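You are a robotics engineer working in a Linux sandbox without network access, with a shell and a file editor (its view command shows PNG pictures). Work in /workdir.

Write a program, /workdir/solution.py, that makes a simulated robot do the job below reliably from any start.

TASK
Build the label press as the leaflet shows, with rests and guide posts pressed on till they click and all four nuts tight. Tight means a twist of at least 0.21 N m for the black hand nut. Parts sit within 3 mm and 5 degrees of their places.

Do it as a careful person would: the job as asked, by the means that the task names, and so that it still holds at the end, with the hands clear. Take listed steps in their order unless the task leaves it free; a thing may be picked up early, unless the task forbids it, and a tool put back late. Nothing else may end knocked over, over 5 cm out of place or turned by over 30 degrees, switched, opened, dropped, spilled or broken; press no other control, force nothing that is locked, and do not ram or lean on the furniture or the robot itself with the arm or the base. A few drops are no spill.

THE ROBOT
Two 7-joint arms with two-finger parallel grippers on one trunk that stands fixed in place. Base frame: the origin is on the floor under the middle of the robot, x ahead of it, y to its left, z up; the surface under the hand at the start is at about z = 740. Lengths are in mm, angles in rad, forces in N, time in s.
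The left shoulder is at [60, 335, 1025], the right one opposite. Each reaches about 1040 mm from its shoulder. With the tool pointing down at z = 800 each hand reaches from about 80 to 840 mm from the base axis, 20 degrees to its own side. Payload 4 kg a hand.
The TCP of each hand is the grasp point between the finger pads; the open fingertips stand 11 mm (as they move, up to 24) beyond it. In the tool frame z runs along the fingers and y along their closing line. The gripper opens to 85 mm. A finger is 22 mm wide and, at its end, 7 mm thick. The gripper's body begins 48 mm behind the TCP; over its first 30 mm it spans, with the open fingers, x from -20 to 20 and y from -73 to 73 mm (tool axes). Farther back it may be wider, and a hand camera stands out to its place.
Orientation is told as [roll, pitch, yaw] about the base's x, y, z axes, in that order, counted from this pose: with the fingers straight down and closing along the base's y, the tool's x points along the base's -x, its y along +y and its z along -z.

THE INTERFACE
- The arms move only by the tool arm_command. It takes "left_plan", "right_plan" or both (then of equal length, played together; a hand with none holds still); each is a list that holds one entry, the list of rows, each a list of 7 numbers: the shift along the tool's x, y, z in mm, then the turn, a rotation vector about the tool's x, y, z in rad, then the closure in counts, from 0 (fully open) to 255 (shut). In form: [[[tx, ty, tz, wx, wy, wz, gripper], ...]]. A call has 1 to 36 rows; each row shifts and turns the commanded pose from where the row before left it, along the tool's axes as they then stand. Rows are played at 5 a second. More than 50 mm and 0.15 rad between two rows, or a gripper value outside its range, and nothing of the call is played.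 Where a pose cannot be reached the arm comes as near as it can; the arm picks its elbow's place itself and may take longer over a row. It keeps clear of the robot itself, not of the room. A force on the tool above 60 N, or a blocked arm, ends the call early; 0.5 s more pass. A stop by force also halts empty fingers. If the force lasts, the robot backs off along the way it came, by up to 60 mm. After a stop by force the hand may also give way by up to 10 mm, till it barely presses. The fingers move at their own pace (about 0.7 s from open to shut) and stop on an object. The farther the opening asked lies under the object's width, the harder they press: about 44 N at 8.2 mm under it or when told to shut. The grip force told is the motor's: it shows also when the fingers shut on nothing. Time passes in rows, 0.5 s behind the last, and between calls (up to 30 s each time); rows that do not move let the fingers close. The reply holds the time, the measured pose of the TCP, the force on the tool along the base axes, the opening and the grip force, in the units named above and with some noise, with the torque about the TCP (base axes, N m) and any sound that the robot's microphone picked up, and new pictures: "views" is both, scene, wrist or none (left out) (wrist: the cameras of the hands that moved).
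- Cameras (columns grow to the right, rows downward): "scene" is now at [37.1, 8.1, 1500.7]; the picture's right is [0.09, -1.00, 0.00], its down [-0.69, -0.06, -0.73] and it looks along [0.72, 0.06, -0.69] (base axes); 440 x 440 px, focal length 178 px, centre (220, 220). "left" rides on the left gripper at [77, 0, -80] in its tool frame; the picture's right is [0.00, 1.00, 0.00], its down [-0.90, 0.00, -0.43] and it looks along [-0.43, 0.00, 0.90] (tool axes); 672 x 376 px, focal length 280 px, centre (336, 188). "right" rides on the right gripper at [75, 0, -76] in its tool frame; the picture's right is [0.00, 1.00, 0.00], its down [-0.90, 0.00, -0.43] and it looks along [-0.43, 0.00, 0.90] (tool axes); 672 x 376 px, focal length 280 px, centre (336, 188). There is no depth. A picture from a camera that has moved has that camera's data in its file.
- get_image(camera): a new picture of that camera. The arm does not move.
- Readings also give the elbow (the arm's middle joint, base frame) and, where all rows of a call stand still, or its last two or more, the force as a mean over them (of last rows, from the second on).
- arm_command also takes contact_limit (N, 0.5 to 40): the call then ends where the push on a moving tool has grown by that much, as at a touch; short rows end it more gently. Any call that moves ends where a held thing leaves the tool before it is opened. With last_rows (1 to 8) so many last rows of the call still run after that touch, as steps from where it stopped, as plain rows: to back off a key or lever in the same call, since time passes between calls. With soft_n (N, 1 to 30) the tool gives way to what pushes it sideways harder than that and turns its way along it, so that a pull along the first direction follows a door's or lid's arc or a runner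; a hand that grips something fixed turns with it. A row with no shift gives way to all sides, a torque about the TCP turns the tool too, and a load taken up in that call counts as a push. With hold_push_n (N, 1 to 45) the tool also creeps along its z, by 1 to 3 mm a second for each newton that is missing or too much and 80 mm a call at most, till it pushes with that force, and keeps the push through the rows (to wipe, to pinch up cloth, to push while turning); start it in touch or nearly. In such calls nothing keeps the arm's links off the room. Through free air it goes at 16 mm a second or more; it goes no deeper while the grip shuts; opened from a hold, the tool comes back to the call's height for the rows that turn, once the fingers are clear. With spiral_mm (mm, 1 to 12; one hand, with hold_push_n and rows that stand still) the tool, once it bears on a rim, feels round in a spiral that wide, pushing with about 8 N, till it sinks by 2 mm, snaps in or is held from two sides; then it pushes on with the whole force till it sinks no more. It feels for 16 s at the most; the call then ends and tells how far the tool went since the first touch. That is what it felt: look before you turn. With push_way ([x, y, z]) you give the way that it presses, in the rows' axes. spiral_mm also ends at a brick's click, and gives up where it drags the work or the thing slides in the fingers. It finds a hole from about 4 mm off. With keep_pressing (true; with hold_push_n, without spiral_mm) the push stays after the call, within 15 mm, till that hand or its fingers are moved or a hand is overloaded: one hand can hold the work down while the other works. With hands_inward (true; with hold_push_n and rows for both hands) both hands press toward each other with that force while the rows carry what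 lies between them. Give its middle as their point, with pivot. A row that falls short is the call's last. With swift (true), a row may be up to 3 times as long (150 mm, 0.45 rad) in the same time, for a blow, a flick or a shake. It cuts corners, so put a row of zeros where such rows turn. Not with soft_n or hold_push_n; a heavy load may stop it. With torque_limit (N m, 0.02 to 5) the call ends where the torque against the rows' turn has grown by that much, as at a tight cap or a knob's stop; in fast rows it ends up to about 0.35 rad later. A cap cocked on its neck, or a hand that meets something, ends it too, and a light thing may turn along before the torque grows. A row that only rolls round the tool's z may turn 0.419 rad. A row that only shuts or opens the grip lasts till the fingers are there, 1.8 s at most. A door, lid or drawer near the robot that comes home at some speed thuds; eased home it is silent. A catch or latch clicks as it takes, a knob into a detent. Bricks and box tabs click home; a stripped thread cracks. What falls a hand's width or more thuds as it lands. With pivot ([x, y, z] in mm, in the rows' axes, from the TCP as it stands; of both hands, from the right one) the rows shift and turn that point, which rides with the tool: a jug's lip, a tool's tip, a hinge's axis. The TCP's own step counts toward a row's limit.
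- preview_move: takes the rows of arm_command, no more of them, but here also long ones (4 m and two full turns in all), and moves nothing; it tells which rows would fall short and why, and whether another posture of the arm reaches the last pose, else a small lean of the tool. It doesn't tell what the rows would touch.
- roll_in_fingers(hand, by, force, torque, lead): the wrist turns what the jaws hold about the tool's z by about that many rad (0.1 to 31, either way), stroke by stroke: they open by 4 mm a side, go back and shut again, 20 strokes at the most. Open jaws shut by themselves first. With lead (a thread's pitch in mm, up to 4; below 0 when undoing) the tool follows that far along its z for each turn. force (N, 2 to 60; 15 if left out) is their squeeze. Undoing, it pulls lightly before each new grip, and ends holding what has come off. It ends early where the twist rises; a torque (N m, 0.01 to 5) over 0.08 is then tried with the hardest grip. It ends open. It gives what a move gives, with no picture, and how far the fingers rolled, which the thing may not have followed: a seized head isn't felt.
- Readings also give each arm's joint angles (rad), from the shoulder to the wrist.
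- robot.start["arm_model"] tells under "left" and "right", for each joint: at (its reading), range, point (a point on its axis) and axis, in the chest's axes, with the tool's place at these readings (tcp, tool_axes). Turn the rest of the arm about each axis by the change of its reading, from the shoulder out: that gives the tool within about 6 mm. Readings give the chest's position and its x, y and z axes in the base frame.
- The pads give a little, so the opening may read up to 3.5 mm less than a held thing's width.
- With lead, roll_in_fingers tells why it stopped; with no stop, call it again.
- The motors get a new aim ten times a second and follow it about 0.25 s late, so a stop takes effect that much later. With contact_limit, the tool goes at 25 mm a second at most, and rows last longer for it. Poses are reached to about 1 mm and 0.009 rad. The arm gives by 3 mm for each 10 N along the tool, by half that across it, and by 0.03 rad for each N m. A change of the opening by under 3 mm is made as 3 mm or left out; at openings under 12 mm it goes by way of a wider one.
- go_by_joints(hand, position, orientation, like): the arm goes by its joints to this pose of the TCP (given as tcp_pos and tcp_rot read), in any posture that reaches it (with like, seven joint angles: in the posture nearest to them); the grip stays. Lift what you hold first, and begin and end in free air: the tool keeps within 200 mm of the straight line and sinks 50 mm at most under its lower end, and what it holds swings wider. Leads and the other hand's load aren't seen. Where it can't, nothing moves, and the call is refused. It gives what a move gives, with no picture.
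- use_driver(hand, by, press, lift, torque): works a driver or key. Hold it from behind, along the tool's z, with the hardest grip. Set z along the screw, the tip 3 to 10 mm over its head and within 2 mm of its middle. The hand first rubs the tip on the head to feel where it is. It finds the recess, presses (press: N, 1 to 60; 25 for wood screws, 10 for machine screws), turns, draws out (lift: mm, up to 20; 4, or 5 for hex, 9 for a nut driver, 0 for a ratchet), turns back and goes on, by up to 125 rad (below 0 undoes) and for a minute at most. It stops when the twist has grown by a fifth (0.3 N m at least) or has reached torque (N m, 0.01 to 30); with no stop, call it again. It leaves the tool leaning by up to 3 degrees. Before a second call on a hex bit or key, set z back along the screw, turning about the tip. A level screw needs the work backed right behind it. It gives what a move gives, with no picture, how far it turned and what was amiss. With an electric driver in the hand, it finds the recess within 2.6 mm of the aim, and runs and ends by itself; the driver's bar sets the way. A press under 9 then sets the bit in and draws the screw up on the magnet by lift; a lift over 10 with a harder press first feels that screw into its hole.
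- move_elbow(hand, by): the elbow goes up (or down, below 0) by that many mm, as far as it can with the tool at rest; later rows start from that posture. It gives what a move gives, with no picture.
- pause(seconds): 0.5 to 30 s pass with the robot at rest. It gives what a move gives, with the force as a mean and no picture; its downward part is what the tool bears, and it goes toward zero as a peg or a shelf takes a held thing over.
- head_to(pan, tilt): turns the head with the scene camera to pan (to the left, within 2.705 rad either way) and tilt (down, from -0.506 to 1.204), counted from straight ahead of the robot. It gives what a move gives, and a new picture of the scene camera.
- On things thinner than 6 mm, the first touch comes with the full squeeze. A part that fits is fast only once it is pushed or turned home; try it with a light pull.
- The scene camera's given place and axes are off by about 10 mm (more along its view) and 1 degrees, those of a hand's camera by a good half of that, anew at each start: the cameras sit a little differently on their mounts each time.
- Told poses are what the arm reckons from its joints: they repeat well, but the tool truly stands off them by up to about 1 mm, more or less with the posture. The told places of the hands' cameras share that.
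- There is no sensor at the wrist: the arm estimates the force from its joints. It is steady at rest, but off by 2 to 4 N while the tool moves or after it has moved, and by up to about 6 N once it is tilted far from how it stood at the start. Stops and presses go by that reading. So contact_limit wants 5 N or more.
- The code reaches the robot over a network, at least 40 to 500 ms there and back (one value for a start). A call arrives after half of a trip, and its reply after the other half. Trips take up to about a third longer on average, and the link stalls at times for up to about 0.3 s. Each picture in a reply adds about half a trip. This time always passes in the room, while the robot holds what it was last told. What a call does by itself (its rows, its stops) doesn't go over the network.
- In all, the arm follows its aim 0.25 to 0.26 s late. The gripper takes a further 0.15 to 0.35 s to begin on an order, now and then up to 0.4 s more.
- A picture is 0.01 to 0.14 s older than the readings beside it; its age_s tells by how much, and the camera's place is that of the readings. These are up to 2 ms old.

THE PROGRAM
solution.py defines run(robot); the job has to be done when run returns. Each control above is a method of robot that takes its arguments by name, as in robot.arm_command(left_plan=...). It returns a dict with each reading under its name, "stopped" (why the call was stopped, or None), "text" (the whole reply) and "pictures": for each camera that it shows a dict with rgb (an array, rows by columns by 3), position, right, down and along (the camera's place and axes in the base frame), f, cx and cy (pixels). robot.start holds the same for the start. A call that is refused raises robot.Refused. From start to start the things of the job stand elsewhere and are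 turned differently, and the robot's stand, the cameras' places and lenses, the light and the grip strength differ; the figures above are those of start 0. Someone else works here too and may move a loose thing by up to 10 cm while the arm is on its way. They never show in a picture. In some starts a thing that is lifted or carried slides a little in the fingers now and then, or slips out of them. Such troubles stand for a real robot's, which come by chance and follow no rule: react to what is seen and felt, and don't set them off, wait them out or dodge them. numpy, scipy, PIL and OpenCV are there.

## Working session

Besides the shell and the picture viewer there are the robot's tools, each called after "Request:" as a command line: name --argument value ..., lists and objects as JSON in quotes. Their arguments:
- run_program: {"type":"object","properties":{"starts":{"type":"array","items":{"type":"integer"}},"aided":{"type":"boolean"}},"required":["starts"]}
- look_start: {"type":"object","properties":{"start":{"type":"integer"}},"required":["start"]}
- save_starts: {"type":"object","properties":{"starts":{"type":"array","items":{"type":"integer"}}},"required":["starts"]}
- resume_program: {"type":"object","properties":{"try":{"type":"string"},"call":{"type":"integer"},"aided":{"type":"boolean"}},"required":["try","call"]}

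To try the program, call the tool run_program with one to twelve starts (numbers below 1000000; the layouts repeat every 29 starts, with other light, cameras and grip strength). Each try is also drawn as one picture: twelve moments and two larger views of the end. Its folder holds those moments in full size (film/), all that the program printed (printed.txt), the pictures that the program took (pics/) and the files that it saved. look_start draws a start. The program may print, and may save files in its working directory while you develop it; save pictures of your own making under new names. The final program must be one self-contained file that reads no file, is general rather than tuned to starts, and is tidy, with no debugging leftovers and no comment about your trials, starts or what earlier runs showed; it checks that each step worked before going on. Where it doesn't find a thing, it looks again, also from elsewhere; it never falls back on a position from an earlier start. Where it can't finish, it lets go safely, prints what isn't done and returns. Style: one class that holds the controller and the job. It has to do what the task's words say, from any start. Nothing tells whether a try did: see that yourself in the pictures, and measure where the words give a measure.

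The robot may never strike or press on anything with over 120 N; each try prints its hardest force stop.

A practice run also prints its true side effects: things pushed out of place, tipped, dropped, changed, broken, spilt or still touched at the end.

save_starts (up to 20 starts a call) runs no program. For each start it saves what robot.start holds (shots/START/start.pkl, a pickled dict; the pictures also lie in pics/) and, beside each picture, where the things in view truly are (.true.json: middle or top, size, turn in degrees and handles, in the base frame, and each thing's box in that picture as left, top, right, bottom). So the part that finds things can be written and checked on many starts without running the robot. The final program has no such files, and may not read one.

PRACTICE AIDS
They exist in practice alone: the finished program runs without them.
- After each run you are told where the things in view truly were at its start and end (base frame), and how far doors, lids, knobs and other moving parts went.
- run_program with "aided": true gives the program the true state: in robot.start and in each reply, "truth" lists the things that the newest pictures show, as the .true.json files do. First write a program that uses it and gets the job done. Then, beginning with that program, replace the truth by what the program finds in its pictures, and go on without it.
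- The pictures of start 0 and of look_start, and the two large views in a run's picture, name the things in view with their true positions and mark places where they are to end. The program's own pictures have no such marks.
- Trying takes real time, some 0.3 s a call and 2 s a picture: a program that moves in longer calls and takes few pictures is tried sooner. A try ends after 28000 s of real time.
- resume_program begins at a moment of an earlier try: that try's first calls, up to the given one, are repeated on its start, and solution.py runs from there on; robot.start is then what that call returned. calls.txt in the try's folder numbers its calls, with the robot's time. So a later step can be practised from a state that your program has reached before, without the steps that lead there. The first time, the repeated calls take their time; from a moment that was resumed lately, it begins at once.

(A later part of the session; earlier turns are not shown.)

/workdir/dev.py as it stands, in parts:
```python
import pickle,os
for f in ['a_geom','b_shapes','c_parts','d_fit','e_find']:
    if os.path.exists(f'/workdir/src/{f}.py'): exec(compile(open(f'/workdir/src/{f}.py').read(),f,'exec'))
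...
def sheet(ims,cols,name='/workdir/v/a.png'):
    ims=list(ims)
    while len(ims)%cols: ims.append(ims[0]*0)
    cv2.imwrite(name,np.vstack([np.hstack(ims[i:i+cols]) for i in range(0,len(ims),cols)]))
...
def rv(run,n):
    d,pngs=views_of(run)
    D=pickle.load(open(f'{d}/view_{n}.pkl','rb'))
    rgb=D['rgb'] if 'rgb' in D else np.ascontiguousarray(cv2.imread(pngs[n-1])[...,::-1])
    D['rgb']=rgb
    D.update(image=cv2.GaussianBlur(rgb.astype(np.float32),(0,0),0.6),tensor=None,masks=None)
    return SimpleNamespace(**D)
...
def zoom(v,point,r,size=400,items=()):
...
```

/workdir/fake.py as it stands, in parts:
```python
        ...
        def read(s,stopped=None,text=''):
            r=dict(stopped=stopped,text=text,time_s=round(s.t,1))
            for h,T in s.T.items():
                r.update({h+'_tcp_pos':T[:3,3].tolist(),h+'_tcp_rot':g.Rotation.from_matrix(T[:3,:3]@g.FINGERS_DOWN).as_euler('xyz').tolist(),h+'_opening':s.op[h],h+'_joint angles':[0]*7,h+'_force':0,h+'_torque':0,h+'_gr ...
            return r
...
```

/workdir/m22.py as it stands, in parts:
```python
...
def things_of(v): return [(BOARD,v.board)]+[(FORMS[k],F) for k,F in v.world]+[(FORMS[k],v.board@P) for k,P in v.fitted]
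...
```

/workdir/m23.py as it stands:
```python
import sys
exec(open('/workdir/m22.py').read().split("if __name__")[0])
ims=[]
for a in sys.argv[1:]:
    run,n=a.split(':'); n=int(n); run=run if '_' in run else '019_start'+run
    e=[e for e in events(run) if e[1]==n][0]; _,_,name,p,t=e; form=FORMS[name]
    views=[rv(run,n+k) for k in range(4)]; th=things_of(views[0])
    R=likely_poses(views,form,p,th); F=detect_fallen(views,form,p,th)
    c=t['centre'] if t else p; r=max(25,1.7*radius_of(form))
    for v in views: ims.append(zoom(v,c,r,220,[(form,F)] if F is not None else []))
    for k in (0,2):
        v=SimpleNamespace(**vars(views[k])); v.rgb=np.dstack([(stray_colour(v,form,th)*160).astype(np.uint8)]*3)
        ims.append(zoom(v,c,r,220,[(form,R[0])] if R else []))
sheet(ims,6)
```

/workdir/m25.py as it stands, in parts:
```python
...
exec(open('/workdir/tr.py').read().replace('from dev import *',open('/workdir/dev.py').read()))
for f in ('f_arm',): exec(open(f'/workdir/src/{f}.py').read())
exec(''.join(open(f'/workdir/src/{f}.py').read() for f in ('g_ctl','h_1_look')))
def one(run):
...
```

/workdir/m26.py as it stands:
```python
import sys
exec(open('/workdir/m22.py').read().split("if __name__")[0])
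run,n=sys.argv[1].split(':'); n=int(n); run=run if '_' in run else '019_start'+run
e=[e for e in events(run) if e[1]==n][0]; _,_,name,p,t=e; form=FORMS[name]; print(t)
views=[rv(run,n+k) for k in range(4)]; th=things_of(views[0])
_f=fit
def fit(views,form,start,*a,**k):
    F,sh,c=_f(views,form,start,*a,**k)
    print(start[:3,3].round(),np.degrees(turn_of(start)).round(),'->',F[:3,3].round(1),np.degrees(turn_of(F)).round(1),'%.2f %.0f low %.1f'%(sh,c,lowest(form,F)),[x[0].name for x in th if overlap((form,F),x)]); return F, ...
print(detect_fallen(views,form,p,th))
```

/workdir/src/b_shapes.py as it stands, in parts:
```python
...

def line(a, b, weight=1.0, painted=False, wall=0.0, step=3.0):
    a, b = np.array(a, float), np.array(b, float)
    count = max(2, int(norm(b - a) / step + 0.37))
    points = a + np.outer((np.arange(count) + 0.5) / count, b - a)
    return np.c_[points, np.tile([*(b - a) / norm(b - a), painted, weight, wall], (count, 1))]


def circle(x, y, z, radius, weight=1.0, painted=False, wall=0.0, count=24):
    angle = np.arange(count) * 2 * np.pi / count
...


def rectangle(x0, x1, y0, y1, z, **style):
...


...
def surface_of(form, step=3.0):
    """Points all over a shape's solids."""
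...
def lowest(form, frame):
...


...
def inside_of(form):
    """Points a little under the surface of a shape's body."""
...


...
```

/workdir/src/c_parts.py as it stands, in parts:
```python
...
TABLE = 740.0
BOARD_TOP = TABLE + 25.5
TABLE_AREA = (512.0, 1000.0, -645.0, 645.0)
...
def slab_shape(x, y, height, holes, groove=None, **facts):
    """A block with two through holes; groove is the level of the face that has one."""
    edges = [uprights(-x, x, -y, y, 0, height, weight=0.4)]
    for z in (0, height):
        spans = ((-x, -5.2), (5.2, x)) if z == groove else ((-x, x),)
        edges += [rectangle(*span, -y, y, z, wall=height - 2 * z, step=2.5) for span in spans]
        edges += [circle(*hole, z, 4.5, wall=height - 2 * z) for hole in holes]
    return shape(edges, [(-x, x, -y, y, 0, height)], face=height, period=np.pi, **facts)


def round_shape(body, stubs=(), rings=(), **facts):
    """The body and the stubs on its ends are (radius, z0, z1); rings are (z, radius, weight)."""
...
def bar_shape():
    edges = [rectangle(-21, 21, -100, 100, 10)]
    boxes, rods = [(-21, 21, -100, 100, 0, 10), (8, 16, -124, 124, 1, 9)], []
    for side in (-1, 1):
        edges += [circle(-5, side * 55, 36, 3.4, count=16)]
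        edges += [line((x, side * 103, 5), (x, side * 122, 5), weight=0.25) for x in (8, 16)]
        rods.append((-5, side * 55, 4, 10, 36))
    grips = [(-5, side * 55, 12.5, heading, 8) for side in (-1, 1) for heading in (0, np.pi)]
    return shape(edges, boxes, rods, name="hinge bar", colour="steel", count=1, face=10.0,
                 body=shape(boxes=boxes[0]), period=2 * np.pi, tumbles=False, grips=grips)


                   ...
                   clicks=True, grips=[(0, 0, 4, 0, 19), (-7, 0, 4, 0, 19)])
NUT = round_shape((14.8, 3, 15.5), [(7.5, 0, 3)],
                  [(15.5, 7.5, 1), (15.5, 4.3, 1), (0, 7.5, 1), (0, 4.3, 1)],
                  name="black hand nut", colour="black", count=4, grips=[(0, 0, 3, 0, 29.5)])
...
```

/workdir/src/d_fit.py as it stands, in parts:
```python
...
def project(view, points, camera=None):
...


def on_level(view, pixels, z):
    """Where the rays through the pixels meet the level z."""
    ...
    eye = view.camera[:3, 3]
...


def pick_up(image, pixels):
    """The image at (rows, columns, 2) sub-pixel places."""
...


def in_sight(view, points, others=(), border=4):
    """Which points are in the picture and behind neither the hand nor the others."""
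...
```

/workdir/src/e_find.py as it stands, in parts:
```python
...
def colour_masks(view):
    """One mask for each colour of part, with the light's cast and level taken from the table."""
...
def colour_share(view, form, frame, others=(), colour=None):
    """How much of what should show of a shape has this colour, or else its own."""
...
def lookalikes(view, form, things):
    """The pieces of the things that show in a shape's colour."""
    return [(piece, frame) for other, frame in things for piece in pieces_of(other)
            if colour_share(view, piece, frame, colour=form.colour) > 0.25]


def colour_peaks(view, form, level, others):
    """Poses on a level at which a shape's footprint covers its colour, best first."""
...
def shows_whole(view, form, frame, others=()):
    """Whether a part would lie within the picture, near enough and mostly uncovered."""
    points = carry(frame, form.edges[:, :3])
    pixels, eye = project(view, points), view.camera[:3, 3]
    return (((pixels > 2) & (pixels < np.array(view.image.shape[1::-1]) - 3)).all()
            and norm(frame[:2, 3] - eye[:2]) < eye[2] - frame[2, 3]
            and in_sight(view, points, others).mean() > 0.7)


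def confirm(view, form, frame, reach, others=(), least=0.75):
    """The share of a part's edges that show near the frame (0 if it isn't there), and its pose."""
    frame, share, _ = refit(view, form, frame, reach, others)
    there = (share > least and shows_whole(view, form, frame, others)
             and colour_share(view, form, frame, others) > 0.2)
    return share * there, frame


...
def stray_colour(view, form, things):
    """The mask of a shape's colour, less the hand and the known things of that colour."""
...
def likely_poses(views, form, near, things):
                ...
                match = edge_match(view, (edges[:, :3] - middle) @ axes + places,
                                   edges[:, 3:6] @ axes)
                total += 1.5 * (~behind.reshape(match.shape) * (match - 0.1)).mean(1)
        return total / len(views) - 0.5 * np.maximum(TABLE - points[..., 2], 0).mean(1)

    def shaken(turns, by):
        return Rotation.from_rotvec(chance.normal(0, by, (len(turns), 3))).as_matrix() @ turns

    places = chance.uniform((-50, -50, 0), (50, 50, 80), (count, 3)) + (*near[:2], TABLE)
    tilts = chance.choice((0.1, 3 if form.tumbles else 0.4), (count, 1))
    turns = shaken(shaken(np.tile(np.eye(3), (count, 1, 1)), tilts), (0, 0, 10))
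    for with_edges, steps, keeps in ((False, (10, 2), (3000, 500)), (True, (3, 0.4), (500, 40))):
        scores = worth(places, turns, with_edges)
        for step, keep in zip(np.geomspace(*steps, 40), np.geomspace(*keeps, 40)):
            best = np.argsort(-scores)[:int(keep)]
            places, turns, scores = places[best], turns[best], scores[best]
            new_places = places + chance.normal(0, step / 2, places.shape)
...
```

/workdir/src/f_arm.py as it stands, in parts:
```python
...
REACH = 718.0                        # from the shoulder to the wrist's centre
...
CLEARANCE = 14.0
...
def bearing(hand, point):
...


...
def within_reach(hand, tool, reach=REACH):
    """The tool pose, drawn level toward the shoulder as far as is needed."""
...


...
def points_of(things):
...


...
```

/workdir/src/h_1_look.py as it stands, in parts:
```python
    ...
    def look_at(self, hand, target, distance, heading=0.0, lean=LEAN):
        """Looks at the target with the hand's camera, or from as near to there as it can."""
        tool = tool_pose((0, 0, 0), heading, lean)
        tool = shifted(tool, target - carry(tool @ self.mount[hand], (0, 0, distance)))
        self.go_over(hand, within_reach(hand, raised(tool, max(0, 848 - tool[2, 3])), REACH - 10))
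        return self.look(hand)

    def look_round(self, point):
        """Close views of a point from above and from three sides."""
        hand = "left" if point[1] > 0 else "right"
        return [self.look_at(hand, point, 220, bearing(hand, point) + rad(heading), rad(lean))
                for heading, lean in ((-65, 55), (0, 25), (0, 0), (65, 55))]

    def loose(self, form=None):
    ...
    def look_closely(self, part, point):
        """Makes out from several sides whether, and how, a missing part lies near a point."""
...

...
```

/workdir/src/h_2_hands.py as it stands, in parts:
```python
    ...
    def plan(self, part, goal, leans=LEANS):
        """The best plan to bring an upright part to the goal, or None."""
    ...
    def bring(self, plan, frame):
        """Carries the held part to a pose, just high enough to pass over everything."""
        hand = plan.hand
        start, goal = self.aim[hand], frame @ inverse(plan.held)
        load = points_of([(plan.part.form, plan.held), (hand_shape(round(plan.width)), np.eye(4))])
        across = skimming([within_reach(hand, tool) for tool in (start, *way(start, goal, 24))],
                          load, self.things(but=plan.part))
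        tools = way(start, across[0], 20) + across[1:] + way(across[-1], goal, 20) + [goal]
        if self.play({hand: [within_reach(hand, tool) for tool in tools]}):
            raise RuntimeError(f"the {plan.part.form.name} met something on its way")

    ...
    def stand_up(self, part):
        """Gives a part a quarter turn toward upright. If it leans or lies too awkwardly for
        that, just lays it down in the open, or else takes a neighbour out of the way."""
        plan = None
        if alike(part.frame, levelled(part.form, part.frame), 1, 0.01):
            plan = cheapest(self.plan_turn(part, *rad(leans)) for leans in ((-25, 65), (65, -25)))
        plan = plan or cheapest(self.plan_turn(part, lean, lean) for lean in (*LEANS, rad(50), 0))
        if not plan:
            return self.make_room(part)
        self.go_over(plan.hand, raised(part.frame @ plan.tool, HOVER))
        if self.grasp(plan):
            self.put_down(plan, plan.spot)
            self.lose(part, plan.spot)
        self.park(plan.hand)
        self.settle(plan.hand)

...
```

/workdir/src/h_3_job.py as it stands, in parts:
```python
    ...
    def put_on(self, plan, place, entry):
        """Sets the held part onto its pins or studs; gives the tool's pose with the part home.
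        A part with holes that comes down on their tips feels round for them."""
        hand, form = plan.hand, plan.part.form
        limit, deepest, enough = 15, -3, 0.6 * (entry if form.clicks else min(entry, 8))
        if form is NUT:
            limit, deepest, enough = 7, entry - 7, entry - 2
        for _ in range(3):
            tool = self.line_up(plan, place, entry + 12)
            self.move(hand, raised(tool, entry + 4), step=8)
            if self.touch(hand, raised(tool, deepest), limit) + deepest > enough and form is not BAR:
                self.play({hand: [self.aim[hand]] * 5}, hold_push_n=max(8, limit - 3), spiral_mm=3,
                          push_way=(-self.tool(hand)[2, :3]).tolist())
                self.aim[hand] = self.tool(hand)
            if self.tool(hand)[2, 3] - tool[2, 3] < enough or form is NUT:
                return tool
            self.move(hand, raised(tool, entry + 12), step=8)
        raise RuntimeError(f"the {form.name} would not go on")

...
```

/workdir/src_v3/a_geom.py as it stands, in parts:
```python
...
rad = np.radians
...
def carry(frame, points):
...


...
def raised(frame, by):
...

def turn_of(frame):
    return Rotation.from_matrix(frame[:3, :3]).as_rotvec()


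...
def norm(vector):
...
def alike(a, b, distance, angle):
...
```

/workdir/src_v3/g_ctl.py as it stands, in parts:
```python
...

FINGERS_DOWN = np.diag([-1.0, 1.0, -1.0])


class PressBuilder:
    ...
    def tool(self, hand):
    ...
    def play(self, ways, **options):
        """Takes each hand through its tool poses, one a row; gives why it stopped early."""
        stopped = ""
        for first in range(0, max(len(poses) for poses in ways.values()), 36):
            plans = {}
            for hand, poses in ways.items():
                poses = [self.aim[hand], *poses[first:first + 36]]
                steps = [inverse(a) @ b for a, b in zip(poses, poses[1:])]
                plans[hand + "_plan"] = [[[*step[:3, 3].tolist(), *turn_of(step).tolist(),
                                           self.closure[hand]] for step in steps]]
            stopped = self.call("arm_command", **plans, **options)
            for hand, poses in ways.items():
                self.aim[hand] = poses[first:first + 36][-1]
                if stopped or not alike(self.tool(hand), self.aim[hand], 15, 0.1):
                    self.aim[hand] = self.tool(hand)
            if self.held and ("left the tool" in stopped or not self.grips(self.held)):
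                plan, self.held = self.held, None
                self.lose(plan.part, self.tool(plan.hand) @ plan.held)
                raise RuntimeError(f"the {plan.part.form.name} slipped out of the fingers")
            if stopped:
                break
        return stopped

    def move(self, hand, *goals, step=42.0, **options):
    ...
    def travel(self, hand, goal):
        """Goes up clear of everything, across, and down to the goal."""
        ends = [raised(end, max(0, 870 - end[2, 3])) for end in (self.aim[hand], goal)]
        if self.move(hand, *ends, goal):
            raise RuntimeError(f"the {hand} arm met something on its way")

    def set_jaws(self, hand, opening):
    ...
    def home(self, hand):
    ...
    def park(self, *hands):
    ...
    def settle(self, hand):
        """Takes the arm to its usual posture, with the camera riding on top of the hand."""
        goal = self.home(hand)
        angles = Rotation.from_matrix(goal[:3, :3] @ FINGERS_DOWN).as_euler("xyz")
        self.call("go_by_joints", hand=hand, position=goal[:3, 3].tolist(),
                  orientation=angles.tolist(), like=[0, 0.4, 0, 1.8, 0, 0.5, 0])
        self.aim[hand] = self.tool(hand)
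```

```bash
cd /workdir && cp -r src src_v4 && python3 - <<'E'
import re
def sub(f,a,b,n=1):
    p=f'/workdir/src/{f}.py'; s=open(p).read(); assert s.count(a)>=1,(f,a); assert n!=1 or s.count(a)==1,(f,a,s.count(a)); open(p,'w').write(s.replace(a,b))
sub('c_parts','''NUT = round_shape((14.8, 3, 15.5), [(7.5, 0, 3)],
                  [(15.5, 7.5, 1), (15.5, 4.3, 1), (0, 7.5, 1), (0, 4.3, 1)],''','''NUT = round_shape((14.8, 4.5, 15.5), [(8.3, 0, 4.5)],
                  [(15.5, 7.5, 1), (15.5, 4.3, 1), (0, 8.3, 1), (0, 4.5, 1)],''')
sub('b_shapes','''def line(a, b, weight=1.0, painted=False, wall=0.0, step=3.0):
    a, b = np.array(a, float), np.array(b, float)
    count = max(2, int(norm(b - a) / step + 0.37))''','''def line(a, b, weight=1.0, painted=False, wall=0.0, step=3.0, most=50):
    a, b = np.array(a, float), np.array(b, float)
    count = np.clip(int(norm(b - a) / step + 0.37), 2, most)''')
sub('c_parts','''        edges += [rectangle(*span, -y, y, z, wall=height - 2 * z, step=2.5) for span in spans]''','''        edges += [rectangle(*span, -y, y, z, wall=height - 2 * z, step=2.5, most=26)
                  for span in spans]''')
sub('c_parts','edges = [rectangle(-21, 21, -100, 100, 10)]','edges = [rectangle(-21, 21, -100, 100, 10, most=36)]')
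sub('e_find','''            if colour_share(view, piece, frame, colour=form.colour) > 0.25]''','''            if other.colour == form.colour
            or colour_share(view, piece, frame, colour=form.colour) > 0.6]''')
sub('e_find','''    points = carry(frame, form.edges[:, :3])
    pixels, eye = project(view, points), view.camera[:3, 3]
''','''    pixels, eye = project(view, carry(frame, form.edges[:, :3])), view.camera[:3, 3]
    points = carry(frame, inside_of(form))
    points = points[points[:, 2] >= np.median(points[:, 2])][::5]
''')
sub('e_find','''    there = (share > least and shows_whole(view, form, frame, others)
             and colour_share(view, form, frame, others) > 0.2)''','''    there = (share > least and shows_whole(view, form, frame, others)
             and (share > 0.9 or colour_share(view, form, frame, others) > 0.2))''')
sub('e_find','(50, 50, 80)','(50, 50, 90)')
sub('g_ctl','''FINGERS_DOWN = np.diag([-1.0, 1.0, -1.0])
''','''FINGERS_DOWN = np.diag([-1.0, 1.0, -1.0])
SHORT = "fell short"
''')
sub('g_ctl','''                if stopped or not alike(self.tool(hand), self.aim[hand], 15, 0.1):
                    self.aim[hand] = self.tool(hand)
''','''                if not alike(self.tool(hand), self.aim[hand], 15, 0.1):
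                    stopped = stopped or SHORT
            if stopped:
                self.aim.update({hand: self.tool(hand) for hand in ways})
''')
sub('g_ctl','''        """Goes up clear of everything, across, and down to the goal."""
        ends = [raised(end, max(0, 870 - end[2, 3])) for end in (self.aim[hand], goal)]
        if self.move(hand, *ends, goal):
            raise RuntimeError(f"the {hand} arm met something on its way")
''','''        """Goes up clear of everything, across, and down to the goal. If the arm falls short,
        it tries once more from its usual posture."""
        for again in (False, True):
            if again:
                self.settle(hand)
            stopped = self.move(hand, at_least(self.aim[hand], 870), at_least(goal, 870), goal)
            if not stopped:
                return
            if stopped != SHORT:
                raise RuntimeError(f"the {hand} arm met something on its way")
''')
sub('g_ctl','''        """Takes the arm to its usual posture, with the camera riding on top of the hand."""
        goal = self.home(hand)
''','''        """Takes the arm home in its usual posture, with the camera riding on top of the hand."""
        goal = self.home(hand)
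        if self.aim[hand][2, 3] < 950:
            self.move(hand, at_least(self.aim[hand], 900), goal)
''')
sub('a_geom','''def turn_of(frame):''','''def at_least(frame, height):
    return raised(frame, max(0, height - frame[2, 3]))


def turn_of(frame):''')
sub('h_1_look','within_reach(hand, raised(tool, max(0, 848 - tool[2, 3])), REACH - 10)','within_reach(hand, at_least(tool, 848), REACH - 10)')
sub('h_1_look','''        return [self.look_at(hand, point, 220, bearing(hand, point) + rad(heading), rad(lean))
                for heading, lean in ((-65, 55), (0, 25), (0, 0), (65, 55))]
''','''        views = [self.look_at(hand, point, 220, bearing(hand, point) + rad(heading), rad(lean))
                 for heading, lean in ((0, 25), (-65, 55), (0, 0), (65, 55))]
        self.settle(hand)
        return views
''')
sub('h_2_hands','''        if self.play({hand: [within_reach(hand, tool) for tool in tools]}):
            raise RuntimeError(f"the {plan.part.form.name} met something on its way")''','''        stopped = self.play({hand: [within_reach(hand, tool) for tool in tools]})
        if stopped == SHORT:
            self.settle(hand)
        if stopped:
            raise RuntimeError(f"the {plan.part.form.name} could not be carried to its place")''')
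sub('h_2_hands','''        self.park(plan.hand)
        self.settle(plan.hand)''','''        self.settle(plan.hand)''')
sub('h_3_job','''            self.move(hand, raised(tool, entry + 4), step=8)
''','''            if self.move(hand, raised(tool, entry + 4), step=8):
                break
''')
E
grep -n "def put_on" -A20 src/h_3_job.py; grep -n "def find" -A20 src/h_1_look.py
```

```text
114:    def put_on(self, plan, place, entry):
115-        """Sets the held part onto its pins or studs; gives the tool's pose with the part home.
116-        A part with holes that comes down on their tips feels round for them."""
117-        hand, form = plan.hand, plan.part.form
118-        limit, deepest, enough = 15, -3, 0.6 * (entry if form.clicks else min(entry, 8))
119-        if form is NUT:
120-            limit, deepest, enough = 7, entry - 7, entry - 2
121-        for _ in range(3):
122-            tool = self.line_up(plan, place, entry + 12)
123-            if self.move(hand, raised(tool, entry + 4), step=8):
124-                break
125-            if self.touch(hand, raised(tool, deepest), limit) + deepest > enough and form is not BAR:
126-                self.play({hand: [self.aim[hand]] * 5}, hold_push_n=max(8, limit - 3), spiral_mm=3,
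127-                          push_way=(-self.tool(hand)[2, :3]).tolist())
128-                self.aim[hand] = self.tool(hand)
129-            if self.tool(hand)[2, 3] - tool[2, 3] < enough or form is NUT:
130-                return tool
131-            self.move(hand, raised(tool, entry + 12), step=8)
132-        raise RuntimeError(f"the {form.name} would not go on")
133-
134-    def press_on(self, plan, tool):
76:    def find(self, part):
77-        """Looks for a missing part, first where it last was, then all over the table."""
78-        spots = [(x, y, TABLE) for x in (620, 820) for y in (-520, -340, -120, 120, 340, 520)]
79-        if part.last is not None:
80-            spots = [part.last] + sorted(spots, key=lambda spot: norm(spot - part.last))
81-        for closely in (True,) if part.fallen else (False, True):
82-            for spot in spots:
83-                hand = "left" if spot[1] > 0 else "right"
84-                view = self.look_at(hand, spot, 290, -0.4 * SIDE[hand] * closely)
85-                self.take_in(view)
86-                if closely:
87-                    others = lookalikes(view, part.form, self.things())
88-                    peaks = colour_peaks(view, part.form, TABLE, others)[:3]
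89-                    for peak in sorted(peaks, key=lambda peak: norm(peak[:3, 3] - spots[0])):
90-                        if part.frame is None:
91-                            self.look_closely(part, peak[:3, 3] + (0, 0, 15))
92-                if part.frame is not None:
93-                    return
94-        raise RuntimeError(f"a {part.form.name} cannot be found")
95-
96-    def calibrate(self, hand):
```

```bash
cd /workdir && cat >> /workdir/dev.py <<'E'
def sub(f,a,b):
    p=f'/workdir/src/{f}.py'; s=open(p).read(); assert s.count(a)==1,(f,a,s.count(a)); open(p,'w').write(s.replace(a,b))
E
python3 - <<'E'
from dev import sub
sub('h_1_look','''                    peaks = colour_peaks(view, part.form, TABLE, others)[:3]
                    for peak in sorted(peaks, key=lambda peak: norm(peak[:3, 3] - spots[0])):
                        if part.frame is None:
                            self.look_closely(part, peak[:3, 3] + (0, 0, 15))
''','''                    points = [peak[:3, 3] + (0, 0, 15)
                              for peak in colour_peaks(view, part.form, TABLE, others)[:3]]
                    points += [spot] * (spot is part.last)
                    for point in sorted(points, key=lambda point: (point is spot, norm(point - spot))):
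                        if part.frame is None:
                            self.look_closely(part, point)
''')
sub('e_find','''    """The mask of a shape's colour, less the hand and the known things of that colour."""
    mask = colour_masks(view)[form.colour].copy()
    rows, columns = np.nonzero(mask)
    points = on_level(view, np.c_[columns, rows], TABLE)
    mask[rows, columns] = (in_sight(view, points, lookalikes(view, form, things))
                           & (points[:, 0] > TABLE_AREA[0]))
''','''    """The mask of a shape's colour without the hand and the known parts of its kind.
    It counts half where some other known thing has that colour."""
    mask = colour_masks(view)[form.colour].copy()
    rows, columns = np.nonzero(mask)
    points = on_level(view, np.c_[columns, rows], TABLE)
    new = in_sight(view, points, [thing for thing in things if thing[0] is form])
    mask[rows, columns] = (new * (points[:, 0] > TABLE_AREA[0])
                           * (0.5 + 0.5 * in_sight(view, points, lookalikes(view, form, things))))
''')
E
(OMP_NUM_THREADS=1 timeout 570 python3 m22.py '02[0]_*' | cut -c1-170)
```

```text
BAD 020_start111 v763 nut    true ([685.0, 94.0, 805.0], 156) None 4s
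BAD 020_start112 v383 nut    true ([600.0, -150.0, 748.0], 180) None 4s
BAD 020_start113 v41 rest   true ([684.0, 1.0, 772.0], 0) None 3s
BAD 020_start114 v335 post   true ([627.0, 50.0, 781.0], 0) None 4s
BAD 020_start116 v414 nut    true ([780.0, 160.0, 748.0], 180) None 4s
77 of 82 min share [0.71, 0.73, 0.74, 0.75, 0.75, 0.76, 0.76, 0.76]
```

```bash
cd /workdir && (OMP_NUM_THREADS=1 timeout 570 python3 m22.py '019_*' | cut -c1-170); OMP_NUM_THREADS=1 python3 m25.py '016_*' '019_*' | grep -v "missing \[\] bad \[\]"
```

```text
64 of 64 min share [0.56, 0.71, 0.72, 0.74, 0.77, 0.77, 0.79, 0.79]
016_start3 [3, 3, 1, 5, 2, 1] missing ['black hand nut'] bad [] 8s
016_start9 [4, 1, 1, 5, 3, 1] missing ['red rubber rest'] bad [] 8s
019_start103 [4, 1, 1, 5, 3, 1] missing ['red rubber rest'] bad [] 8s
019_start105 [6, 0, 1, 5, 1, 1] missing ['black hand nut', 'red rubber rest'] bad [] 8s
```

```bash
cd /workdir && OMP_NUM_THREADS=1 python3 m23.py 020_start111:763 020_start112:383 020_start113:41 020_start114:335 020_start116:414; python3 m26.py 020_start116:414 | awk 'NR<16' | cut -c1-150
```

```text
{'name': 'black hand nut', 'centre': [780.0, 160.0, 748.0], 'size': [30.0, 30.0, 16.0], 'yaw': -18.0, 'tilt': 180, 'foot_top_z': [740.0, 756.0]}
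[700. 137. 780.] [ 69. -51.  60.] -> [698.3 134.8 778.1] [ 64.2 -47.   62.1] 0.43 213 low 765.0 ['blue bearing block']
[700. 117. 783.] [-84. -62. -53.] -> [701.  119.6 786.2] [-80.4 -60.6 -53.4] 0.45 236 low 770.0 []
[691. 128. 784.] [138.   8. 102.] -> [691.3 126.5 783. ] [137.9  12.9 109.6] 0.27 344 low 765.0 ['blue bearing block']
[710. 126. 778.] [ -8. -73.   6.] -> [708.4 126.3 775.5] [ -4.  -69.6   8.5] 0.20 284 low 763.2 ['blue bearing block']
[697. 125. 772.] [ 6. 20. 87.] -> [696.1 124.8 773.3] [ 4.9 23.9 87.3] 0.38 295 low 770.2 ['blue bearing block']
[703. 129. 791.] [ 112. -116.   -8.] -> [700.9 127.4 787.6] [ 118.3 -119.1    7.6] 0.39 256 low 769.2 ['blue bearing block']
[700. 137. 781.] [ 76. -57.  56.] -> [698.7 136.1 779.2] [ 71.8 -53.7  58.2] 0.61 299 low 764.8 ['blue bearing block']
[700. 117. 781.] [-77. -56. -57.] -> [701.  119.6 786.4] [-80.2 -60.2 -54. ] 0.65 383 low 770.2 []
[691. 127. 784.] [144.  -0. 107.] -> [691.3 126.4 783.3] [-140.2   -2.4 -109.2] 0.26 346 low 765.2 ['blue bearing block']
[710. 127. 778.] [ -0. -73.  -0.] -> [707.8 126.4 775. ] [  1.3 -67.4   0.9] 0.22 304 low 763.1 ['blue bearing block']
[697. 127. 772.] [13. 13. 89.] -> [696.  125.1 773.2] [ 6.3 23.2 89.5] 0.37 298 low 770.1 ['blue bearing block']
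[703. 127. 791.] [ 118. -119.  -18.] -> [702.1 127.3 791.6] [ 118.3 -117.8   -9.9] 0.43 255 low 772.9 ['blue bearing block']
[702. 136. 775.] [ 45.  83. -98.] -> [699.4 134.5 773.1] [  43.4   79.4 -100.1] 0.41 177 low 759.7 ['blue bearing block']
[702. 116. 778.] [-56. 101.  86.] -> [704.6 118.9 778.4] [-54.5  96.8  89.3] 0.56 256 low 762.3 []
```

View /workdir/v/a.png

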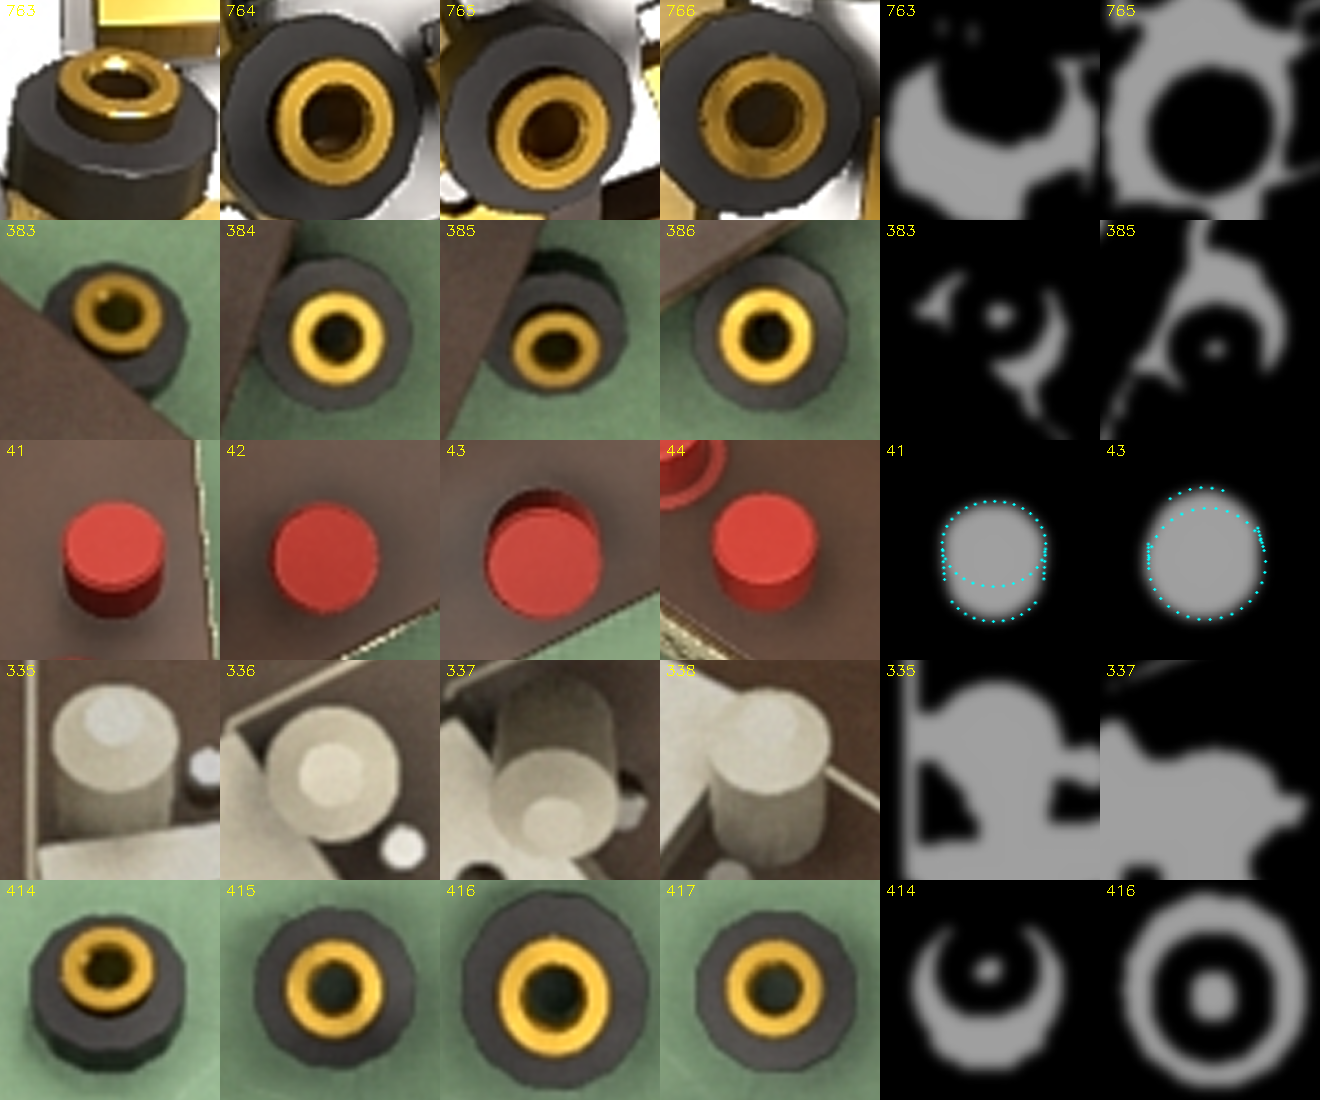

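```bash
cd /workdir && python3 m26.py 020_start113:41 | awk 'NR<9' | cut -c1-150; python3 - <<'E'
from dev import sub
sub('e_find','''        view.masks = {name: mask.astype(np.float32) for name, mask in masks.items()}
''','''        view.masks = {name: mask.astype(np.float32) for name, mask in masks.items()}
        enclosed = cv2.morphologyEx(view.masks["black"], cv2.MORPH_CLOSE, np.ones((23, 23)))
        view.masks["black"][masks["brass"] & (enclosed > 0)] = 1      # a nut's brass middle
''')
E
(OMP_NUM_THREADS=1 timeout 570 python3 m22.py '02[0]_*' nut all | cut -c1-170);  OMP_NUM_THREADS=1 python3 m25.py '016_*' '019_*' '020_*' | grep -v "missing \[\] bad \[\]"
```

```text
{'name': 'red rubber rest', 'centre': [684.0, 1.0, 772.0], 'size': [18.0, 18.0, 12.0], 'yaw': -134.0, 'tilt': 0, 'foot_top_z': [766.0, 778.0]}
[684.   3. 764.] [   3.    2. -105.] -> [683.7   2.5 764. ] [   1.7    1.1 -104.1] 0.87 144 low 763.7 ['press board']
[683.   2. 776.] [-108.  140.    3.] -> [683.6   2.2 775.6] [-100.   147.6    2.6] 0.37 227 low 763.6 ['press board']
[689.   1. 770.] [ 65. -79. -82.] -> [690.3   0.5 773.7] [ 67.8 -82.9 -79.7] 0.36 244 low 763.8 []
[678.   4. 770.] [-59.  81. -78.] -> [676.7   4.4 775.4] [-72.4 103.7 -63.1] 0.36 302 low 762.4 []
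[685.   8. 771.] [ 83.  64. -78.] -> [684.9   8.4 775.3] [105.9  81.2 -58.6] 0.39 307 low 761.5 []
[682.  -3. 770.] [-77. -60. -82.] -> [682.3  -5.1 773.2] [-86.4 -73.9 -67.7] 0.39 256 low 761.8 []
[683.   2. 764.] [  -0.   -0. -105.] -> [683.7   2.5 764. ] [   1.7    1.1 -104. ] 0.91 147 low 763.7 ['press board']
ok  020_start111 v387 nut    true None None 4s
ok  020_start111 v391 nut    true None None 4s
ok  020_start111 v395 nut    true None None 4s
ok  020_start111 v413 nut    true ([554.0, -219.0, 748.0], 0) got [ 553. -218.  748.] tilt 0 share 0.87 4s
ok  020_start111 v438 nut    true ([564.0, 191.0, 748.0], 0) got [564. 193. 748.] tilt 0 share 0.98 4s
ok  020_start111 v493 nut    true ([669.0, -235.0, 748.0], 0) got [ 668. -234.  748.] tilt 0 share 0.80 4s
ok  020_start111 v539 nut    true ([647.0, -195.0, 748.0], 180) got [ 646. -194.  748.] tilt 180 share 0.84 4s
BAD 020_start111 v763 nut    true ([685.0, 94.0, 805.0], 156) None 3s
ok  020_start112 v133 nut    true ([714.0, -111.0, 815.0], 0) got [ 714. -111.  814.] tilt 0 share 0.94 4s
ok  020_start112 v137 nut    true None None 4s
ok  020_start112 v141 nut    true None None 4s
ok  020_start112 v150 nut    true None None 4s
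ok  020_start112 v383 nut    true ([600.0, -150.0, 748.0], 180) got [ 600. -151.  748.] tilt 180 share 0.95 4s
ok  020_start116 v414 nut    true ([780.0, 160.0, 748.0], 180) got [780. 159. 748.] tilt 180 share 0.87 4s
ok  020_start116 v428 nut    true None None 4s
ok  020_start116 v432 nut    true None None 4s
ok  020_start116 v436 nut    true None None 3s
16 of 17 min share [0.8, 0.84, 0.87, 0.87, 0.94, 0.95, 0.98]
016_start3 [4, 3, 1, 4, 2, 1] missing ['black hand nut'] bad [] 8s
016_start9 [5, 1, 1, 5, 2, 1] missing ['red rubber rest'] bad [] 7s
019_start103 [5, 1, 1, 4, 3, 1] missing ['red rubber rest'] bad [] 8s
019_start105 [6, 0, 1, 5, 1, 1] missing ['black hand nut', 'red rubber rest'] bad [] 8s
020_start113 [5, 2, 1, 3, 3, 1] missing ['black hand nut'] bad [] 8s
```

```bash
cd /workdir && python3 - <<'E'
from dev import sub
sub('b_shapes','inside_of(form))) < 0).mean() > 0.15','inside_of(form))) < -1).mean() > 0.15')
sub('e_find','''    gap = lowest(form, frame) - TABLE
    return raised(frame, -gap) if gap < 3 else frame
''','''    gap = min((lowest(form, frame) - level for level in (TABLE, BOARD_TOP)), key=abs)
    return raised(frame, -gap) if -5 < gap < 3 else frame
''')
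sub('h_2_hands','''        return points[(points[:, 2] > lowest(form, frame) + 1) & (norm(points - frame[:3, 3]) < 320)]''','''        points = points[points[:, 2] > lowest(form, frame) + 2]
        return points[norm(points - frame[:3, 3]) < 320]''')
E
python3 m26.py 020_start111:763 | awk 'NR<3 || NR%6==3' | cut -c1-150; grep -n "closely black" runs/020_start111/log.txt | awk -F'views' '$2+0>=755 && $2+0<=775' | cut -c1-120
python3 - <<'E'
exec(open('/workdir/m22.py').read().split("if __name__")[0])
ims=[]
for k in range(4):
    v=rv('020_start111',763+k); ims.append(zoom(v,(685,94,805),110,330)); w=SimpleNamespace(**vars(v)); w.rgb=np.dstack([(stray_colour(v,NUT,things_of(v))*200).astype(np.uint8)]*3); ims.append(zoom(w,(685,94,805),110,330))
sheet(ims[::2]+ims[1::2],4)
E
```

```text
{'name': 'black hand nut', 'centre': [685.0, 94.0, 805.0], 'size': [30.0, 30.0, 16.0], 'yaw': 111.0, 'tilt': 156, 'foot_top_z': [790.0, 820.0]}
[701.  55. 767.] [14. 93. 11.] -> [702.7  55.7 763.9] [12.7 89.3 12.4] 0.13 198 low 749.1 ['press board']
[721.  55. 765.] [-114.  -15.  122.] -> [722.6  55.4 758.5] [-117.8  -16.2  119.1] 0.48 105 low 743.8 ['press board']
[721.  55. 766.] [-118.  -15.  118.] -> [722.6  52.6 774.8] [-118.5  -16.8  119.1] 0.29 384 low 760.0 []
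[721.  47. 753.] [-105.  -31.  112.] -> [722.   48.6 755.5] [-105.8  -31.5  112.1] 0.68 53 low 741.0 ['press board']
[721.  47. 753.] [-109.  -32.  109.] -> [722.3  48.5 755.8] [-107.3  -32.1  111. ] 0.66 49 low 741.1 ['press board']
[721.  48. 756.] [-108.  -27.  116.] -> [721.6  49.1 755.5] [-107.2  -26.8  116.8] 0.62 51 low 741.2 ['press board']
[721.  48. 757.] [-112.  -28.  113.] -> [721.8  49.  755.8] [-108.4  -27.   115.8] 0.62 51 low 741.4 ['press board']
[721.  51. 754.] [-116.  -14.  122.] -> [721.6  49.6 755.2] [-114.6  -14.7  123.5] 0.62 51 low 740.8 ['press board']
[721.  51. 755.] [-119.  -15.  119.] -> [722.1  51.1 755.5] [-116.6  -14.2  121.3] 0.64 49 low 741.0 ['press board']
2586:closely black hand nut [718.5  72.  755. ] views 763 -> None cpu 3.71
2595:closely black hand nut [720.  93. 755.] views 767 -> None cpu 3.47
2605:closely black hand nut [ 645.  -133.5  755. ] views 771 -> None cpu 3.41
```

View /workdir/v/a.png

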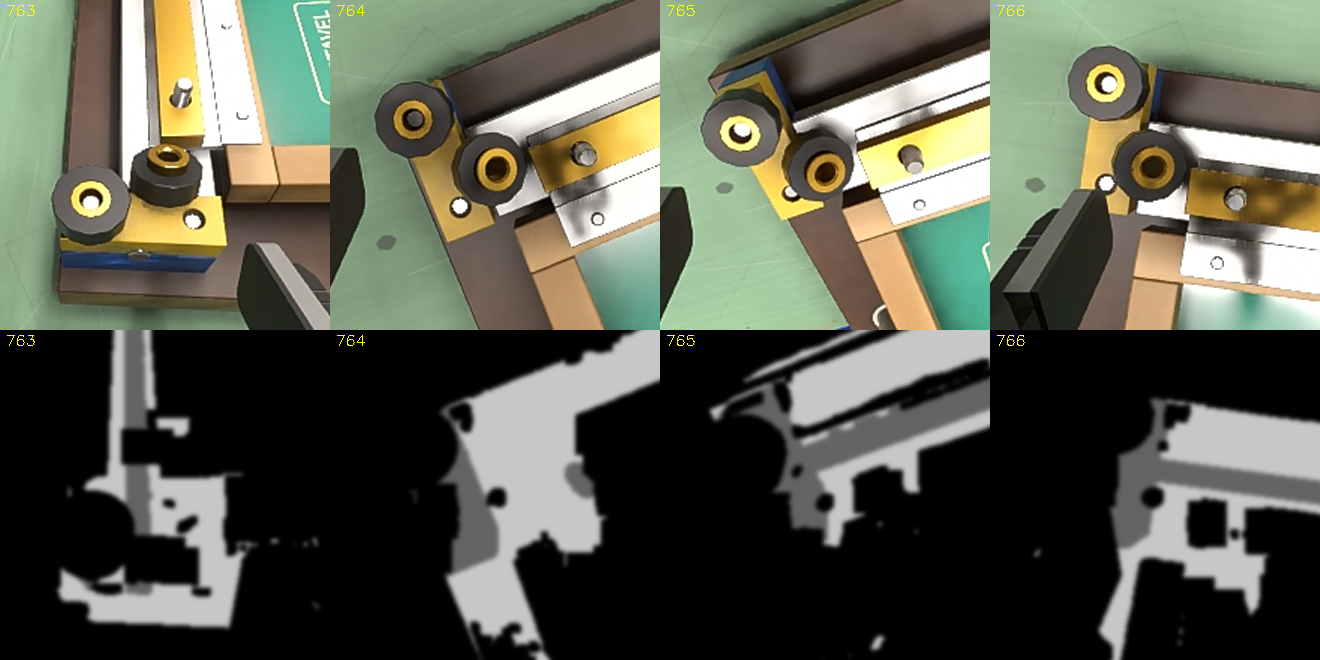

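```bash
cd /workdir && cat > m29.py <<'E'
exec(open('/workdir/m22.py').read().split("if __name__")[0])
def nrm(view):
    r, g, b = np.moveaxis(view.image + 1, 2, 0)
    table = (r < 0.92 * g) & (r > 0.62 * g) & (b < 0.95 * g) & (b > 0.62 * g) & (g > 60)
    level = np.median(view.image[table], 0) if table.mean() > 0.01 else (120, 152, 117)
    return np.dstack([0.79 * r / level[0], g / level[1], 0.77 * b / level[2]]).astype(np.float32)
for run in sorted(glob.glob('/workdir/runs/020_*')+glob.glob('/workdir/runs/019_*')):
    run=run.split('/')[-1]; N=[];B=[]
    for n in range(9,26):
        v=rv(run,n); 
        if v.board is None: continue
        th=things_of(v); im=nrm(v)
        for f,F in th:
            if f is NUT:
                P=carry(F,np.vstack([circle(0,0,15.5,11.5)[:,:3]])); P=P[in_sight(v,P,[t for t in th if t[1] is not F])]
                if len(P): N.append(pick_up(im,project(v,P)[None])[0])
        P=carry(v.board,[(x,y,0) for x in (20,35,80,100) for y in range(-90,91,15)]); P=P[in_sight(v,P+(0,0,3),th)]
        if len(P): B.append(pick_up(im,project(v,P)[None])[0])
    N=np.vstack(N);B=np.vstack(B); q=lambda x:np.percentile(x,[3,50,97]).round(2)
    print(run[9:],'nut r/b',q(N[:,0]/N[:,2]),'r/g',q(N[:,0]/N[:,1]),'g',q(N[:,1]),'| board r/b',q(B[:,0]/B[:,2]),'r/g',q(B[:,0]/B[:,1]),'g',q(B[:,1]))
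E
python3 m29.py
```

```text
100 nut r/b [1.05 1.08 1.33] r/g [0.89 1.01 1.07] g [0.42 0.57 0.78] | board r/b [1.4  1.58 1.79] r/g [1.19 1.27 1.35] g [0.39 0.45 0.53]
101 nut r/b [1.03 1.06 1.17] r/g [0.94 1.01 1.04] g [0.5  0.57 0.74] | board r/b [1.34 1.6  1.8 ] r/g [1.18 1.29 1.37] g [0.32 0.42 0.52]
102 nut r/b [1.03 1.05 1.13] r/g [0.96 0.99 1.02] g [0.35 0.49 0.6 ] | board r/b [1.4  1.6  1.76] r/g [1.18 1.27 1.34] g [0.33 0.43 0.51]
103 nut r/b [1.02 1.06 1.08] r/g [0.97 0.99 1.01] g [0.35 0.57 0.65] | board r/b [1.31 1.63 1.78] r/g [1.14 1.28 1.33] g [0.33 0.42 0.54]
104 nut r/b [1.02 1.09 1.16] r/g [0.96 1.03 1.07] g [0.42 0.58 0.9 ] | board r/b [1.37 1.63 1.8 ] r/g [1.2  1.31 1.37] g [0.38 0.44 0.53]
105 nut r/b [1.02 1.06 1.16] r/g [0.92 0.99 1.03] g [0.39 0.5  0.68] | board r/b [1.39 1.63 1.81] r/g [1.18 1.28 1.35] g [0.37 0.43 0.52]
106 nut r/b [1.05 1.08 1.14] r/g [0.93 1.01 1.04] g [0.4  0.58 0.67] | board r/b [1.41 1.63 1.81] r/g [1.2  1.28 1.35] g [0.37 0.43 0.51]
107 nut r/b [1.04 1.07 1.16] r/g [0.97 1.01 1.04] g [0.4  0.55 0.72] | board r/b [1.42 1.65 1.83] r/g [1.22 1.31 1.38] g [0.37 0.43 0.52]
108 nut r/b [1.05 1.07 1.13] r/g [0.94 0.99 1.02] g [0.44 0.5  0.64] | board r/b [1.34 1.59 1.8 ] r/g [1.16 1.27 1.34] g [0.38 0.43 0.53]
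109 nut r/b [1.04 1.08 1.21] r/g [0.94 1.02 1.05] g [0.38 0.63 0.96] | board r/b [1.41 1.62 1.83] r/g [1.21 1.3  1.39] g [0.36 0.42 0.5 ]
110 nut r/b [1.03 1.06 1.69] r/g [0.87 1.   1.1 ] g [0.31 0.51 0.69] | board r/b [1.31 1.58 1.76] r/g [1.16 1.27 1.33] g [0.32 0.44 0.55]
111 nut r/b [1.04 1.07 1.26] r/g [0.87 0.99 1.04] g [0.36 0.55 0.68] | board r/b [1.4  1.65 1.82] r/g [1.18 1.29 1.35] g [0.32 0.41 0.5 ]
112 nut r/b [1.03 1.06 1.65] r/g [0.85 1.01 1.14] g [0.41 0.55 0.78] | board r/b [1.35 1.61 1.81] r/g [1.19 1.29 1.38] g [0.33 0.42 0.52]
113 nut r/b [1.01 1.04 1.82] r/g [0.85 1.   1.15] g [0.33 0.51 1.14] | board r/b [1.42 1.63 1.79] r/g [1.21 1.31 1.37] g [0.37 0.44 0.5 ]
114 nut r/b [1.04 1.06 1.09] r/g [0.97 1.   1.03] g [0.31 0.43 0.61] | board r/b [1.44 1.63 1.81] r/g [1.2  1.29 1.35] g [0.36 0.43 0.51]
115 nut r/b [1.02 1.05 1.1 ] r/g [0.99 1.01 1.05] g [0.45 0.56 0.69] | board r/b [1.44 1.62 1.82] r/g [1.23 1.31 1.39] g [0.35 0.41 0.54]
116 nut r/b [1.03 1.07 1.36] r/g [0.86 1.   1.09] g [0.41 0.58 0.72] | board r/b [1.4  1.62 1.83] r/g [1.19 1.28 1.35] g [0.33 0.41 0.49]
117 nut r/b [1.02 1.06 1.53] r/g [0.86 0.99 1.08] g [0.41 0.55 0.65] | board r/b [1.32 1.59 1.83] r/g [1.14 1.27 1.36] g [0.37 0.43 0.54]
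```

```bash
cd /workdir && python3 - <<'E'
from dev import sub
sub('f_arm','''def points_of(things):
    return np.vstack([carry(frame, surface_of(form)) for form, frame in things])


''','')
sub('f_arm','''    def cells(points):
        return tuple(np.clip((points[:, :2] + (0, 800)) // 4, 0, 399).astype(int).T)

    points, ground = points_of(things), np.full((400, 400), TABLE)
    np.maximum.at(ground, cells(points), points[:, 2])
    ground = cv2.dilate(ground, np.ones((9, 9)))
    heights = np.array([tool[2, 3] + CLEARANCE + (ground[cells(moved)] - moved[:, 2]).max()
                        for tool in tools for moved in [carry(tool, load)]])
''','''    ground = cv2.dilate(height_map(things), np.ones((9, 9)))
    heights = np.array([tool[2, 3] + CLEARANCE + depths_in(ground, carry(tool, load)).max()
                        for tool in tools])
''')
sub('b_shapes','''def overlap(a, b):''','''def points_of(things):
    return np.vstack([carry(frame, surface_of(form)) for form, frame in things])


def cells_of(points):
    cells = np.clip((points[..., :2] + (0, 800)) / 4, 0, 399).astype(int)
    return cells[..., 0], cells[..., 1]


def height_map(things):
    """How high the table and the things on it stand, in cells of 4 mm."""
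    points, ground = points_of(things), np.full((400, 400), TABLE)
    np.maximum.at(ground, cells_of(points), points[:, 2])
    return ground


def depths_in(ground, points):
    return ground[cells_of(points)] - points[..., 2]


def overlap(a, b):''')
sub('e_find','''    body = chance.choice(inside_of(form), 60) - middle
''','''    body = chance.choice(inside_of(form), 60) - middle
    ground = cv2.erode(height_map(things), np.ones((5, 5)))
''')
sub('e_find','0.5 * np.maximum(TABLE - points[..., 2], 0).mean(1)','0.5 * np.maximum(depths_in(ground, points), 0).mean(1)')
sub('e_find','''            "black": (grey & (g < 0.75)) | ((np.maximum(r, g) < 0.3) & (r < 1.2 * g)),''','''            "black": ((grey & (g < 0.75)) | (np.maximum(r, g) < 0.3)) & (r < 1.22 * b),''')
sub('e_find','''[masks["brass"] & (enclosed > 0)] = 1      # a nut's brass middle''','''[yellow & (enclosed > 0)] = 1          # a nut's brass middle''')
E
(OMP_NUM_THREADS=1 timeout 570 python3 m22.py '020_*' | cut -c1-170)
```

```text
BAD 020_start114 v335 post   true ([627.0, 50.0, 781.0], 0) None 4s
81 of 82 min share [0.64, 0.71, 0.71, 0.72, 0.73, 0.74, 0.74, 0.75]
```

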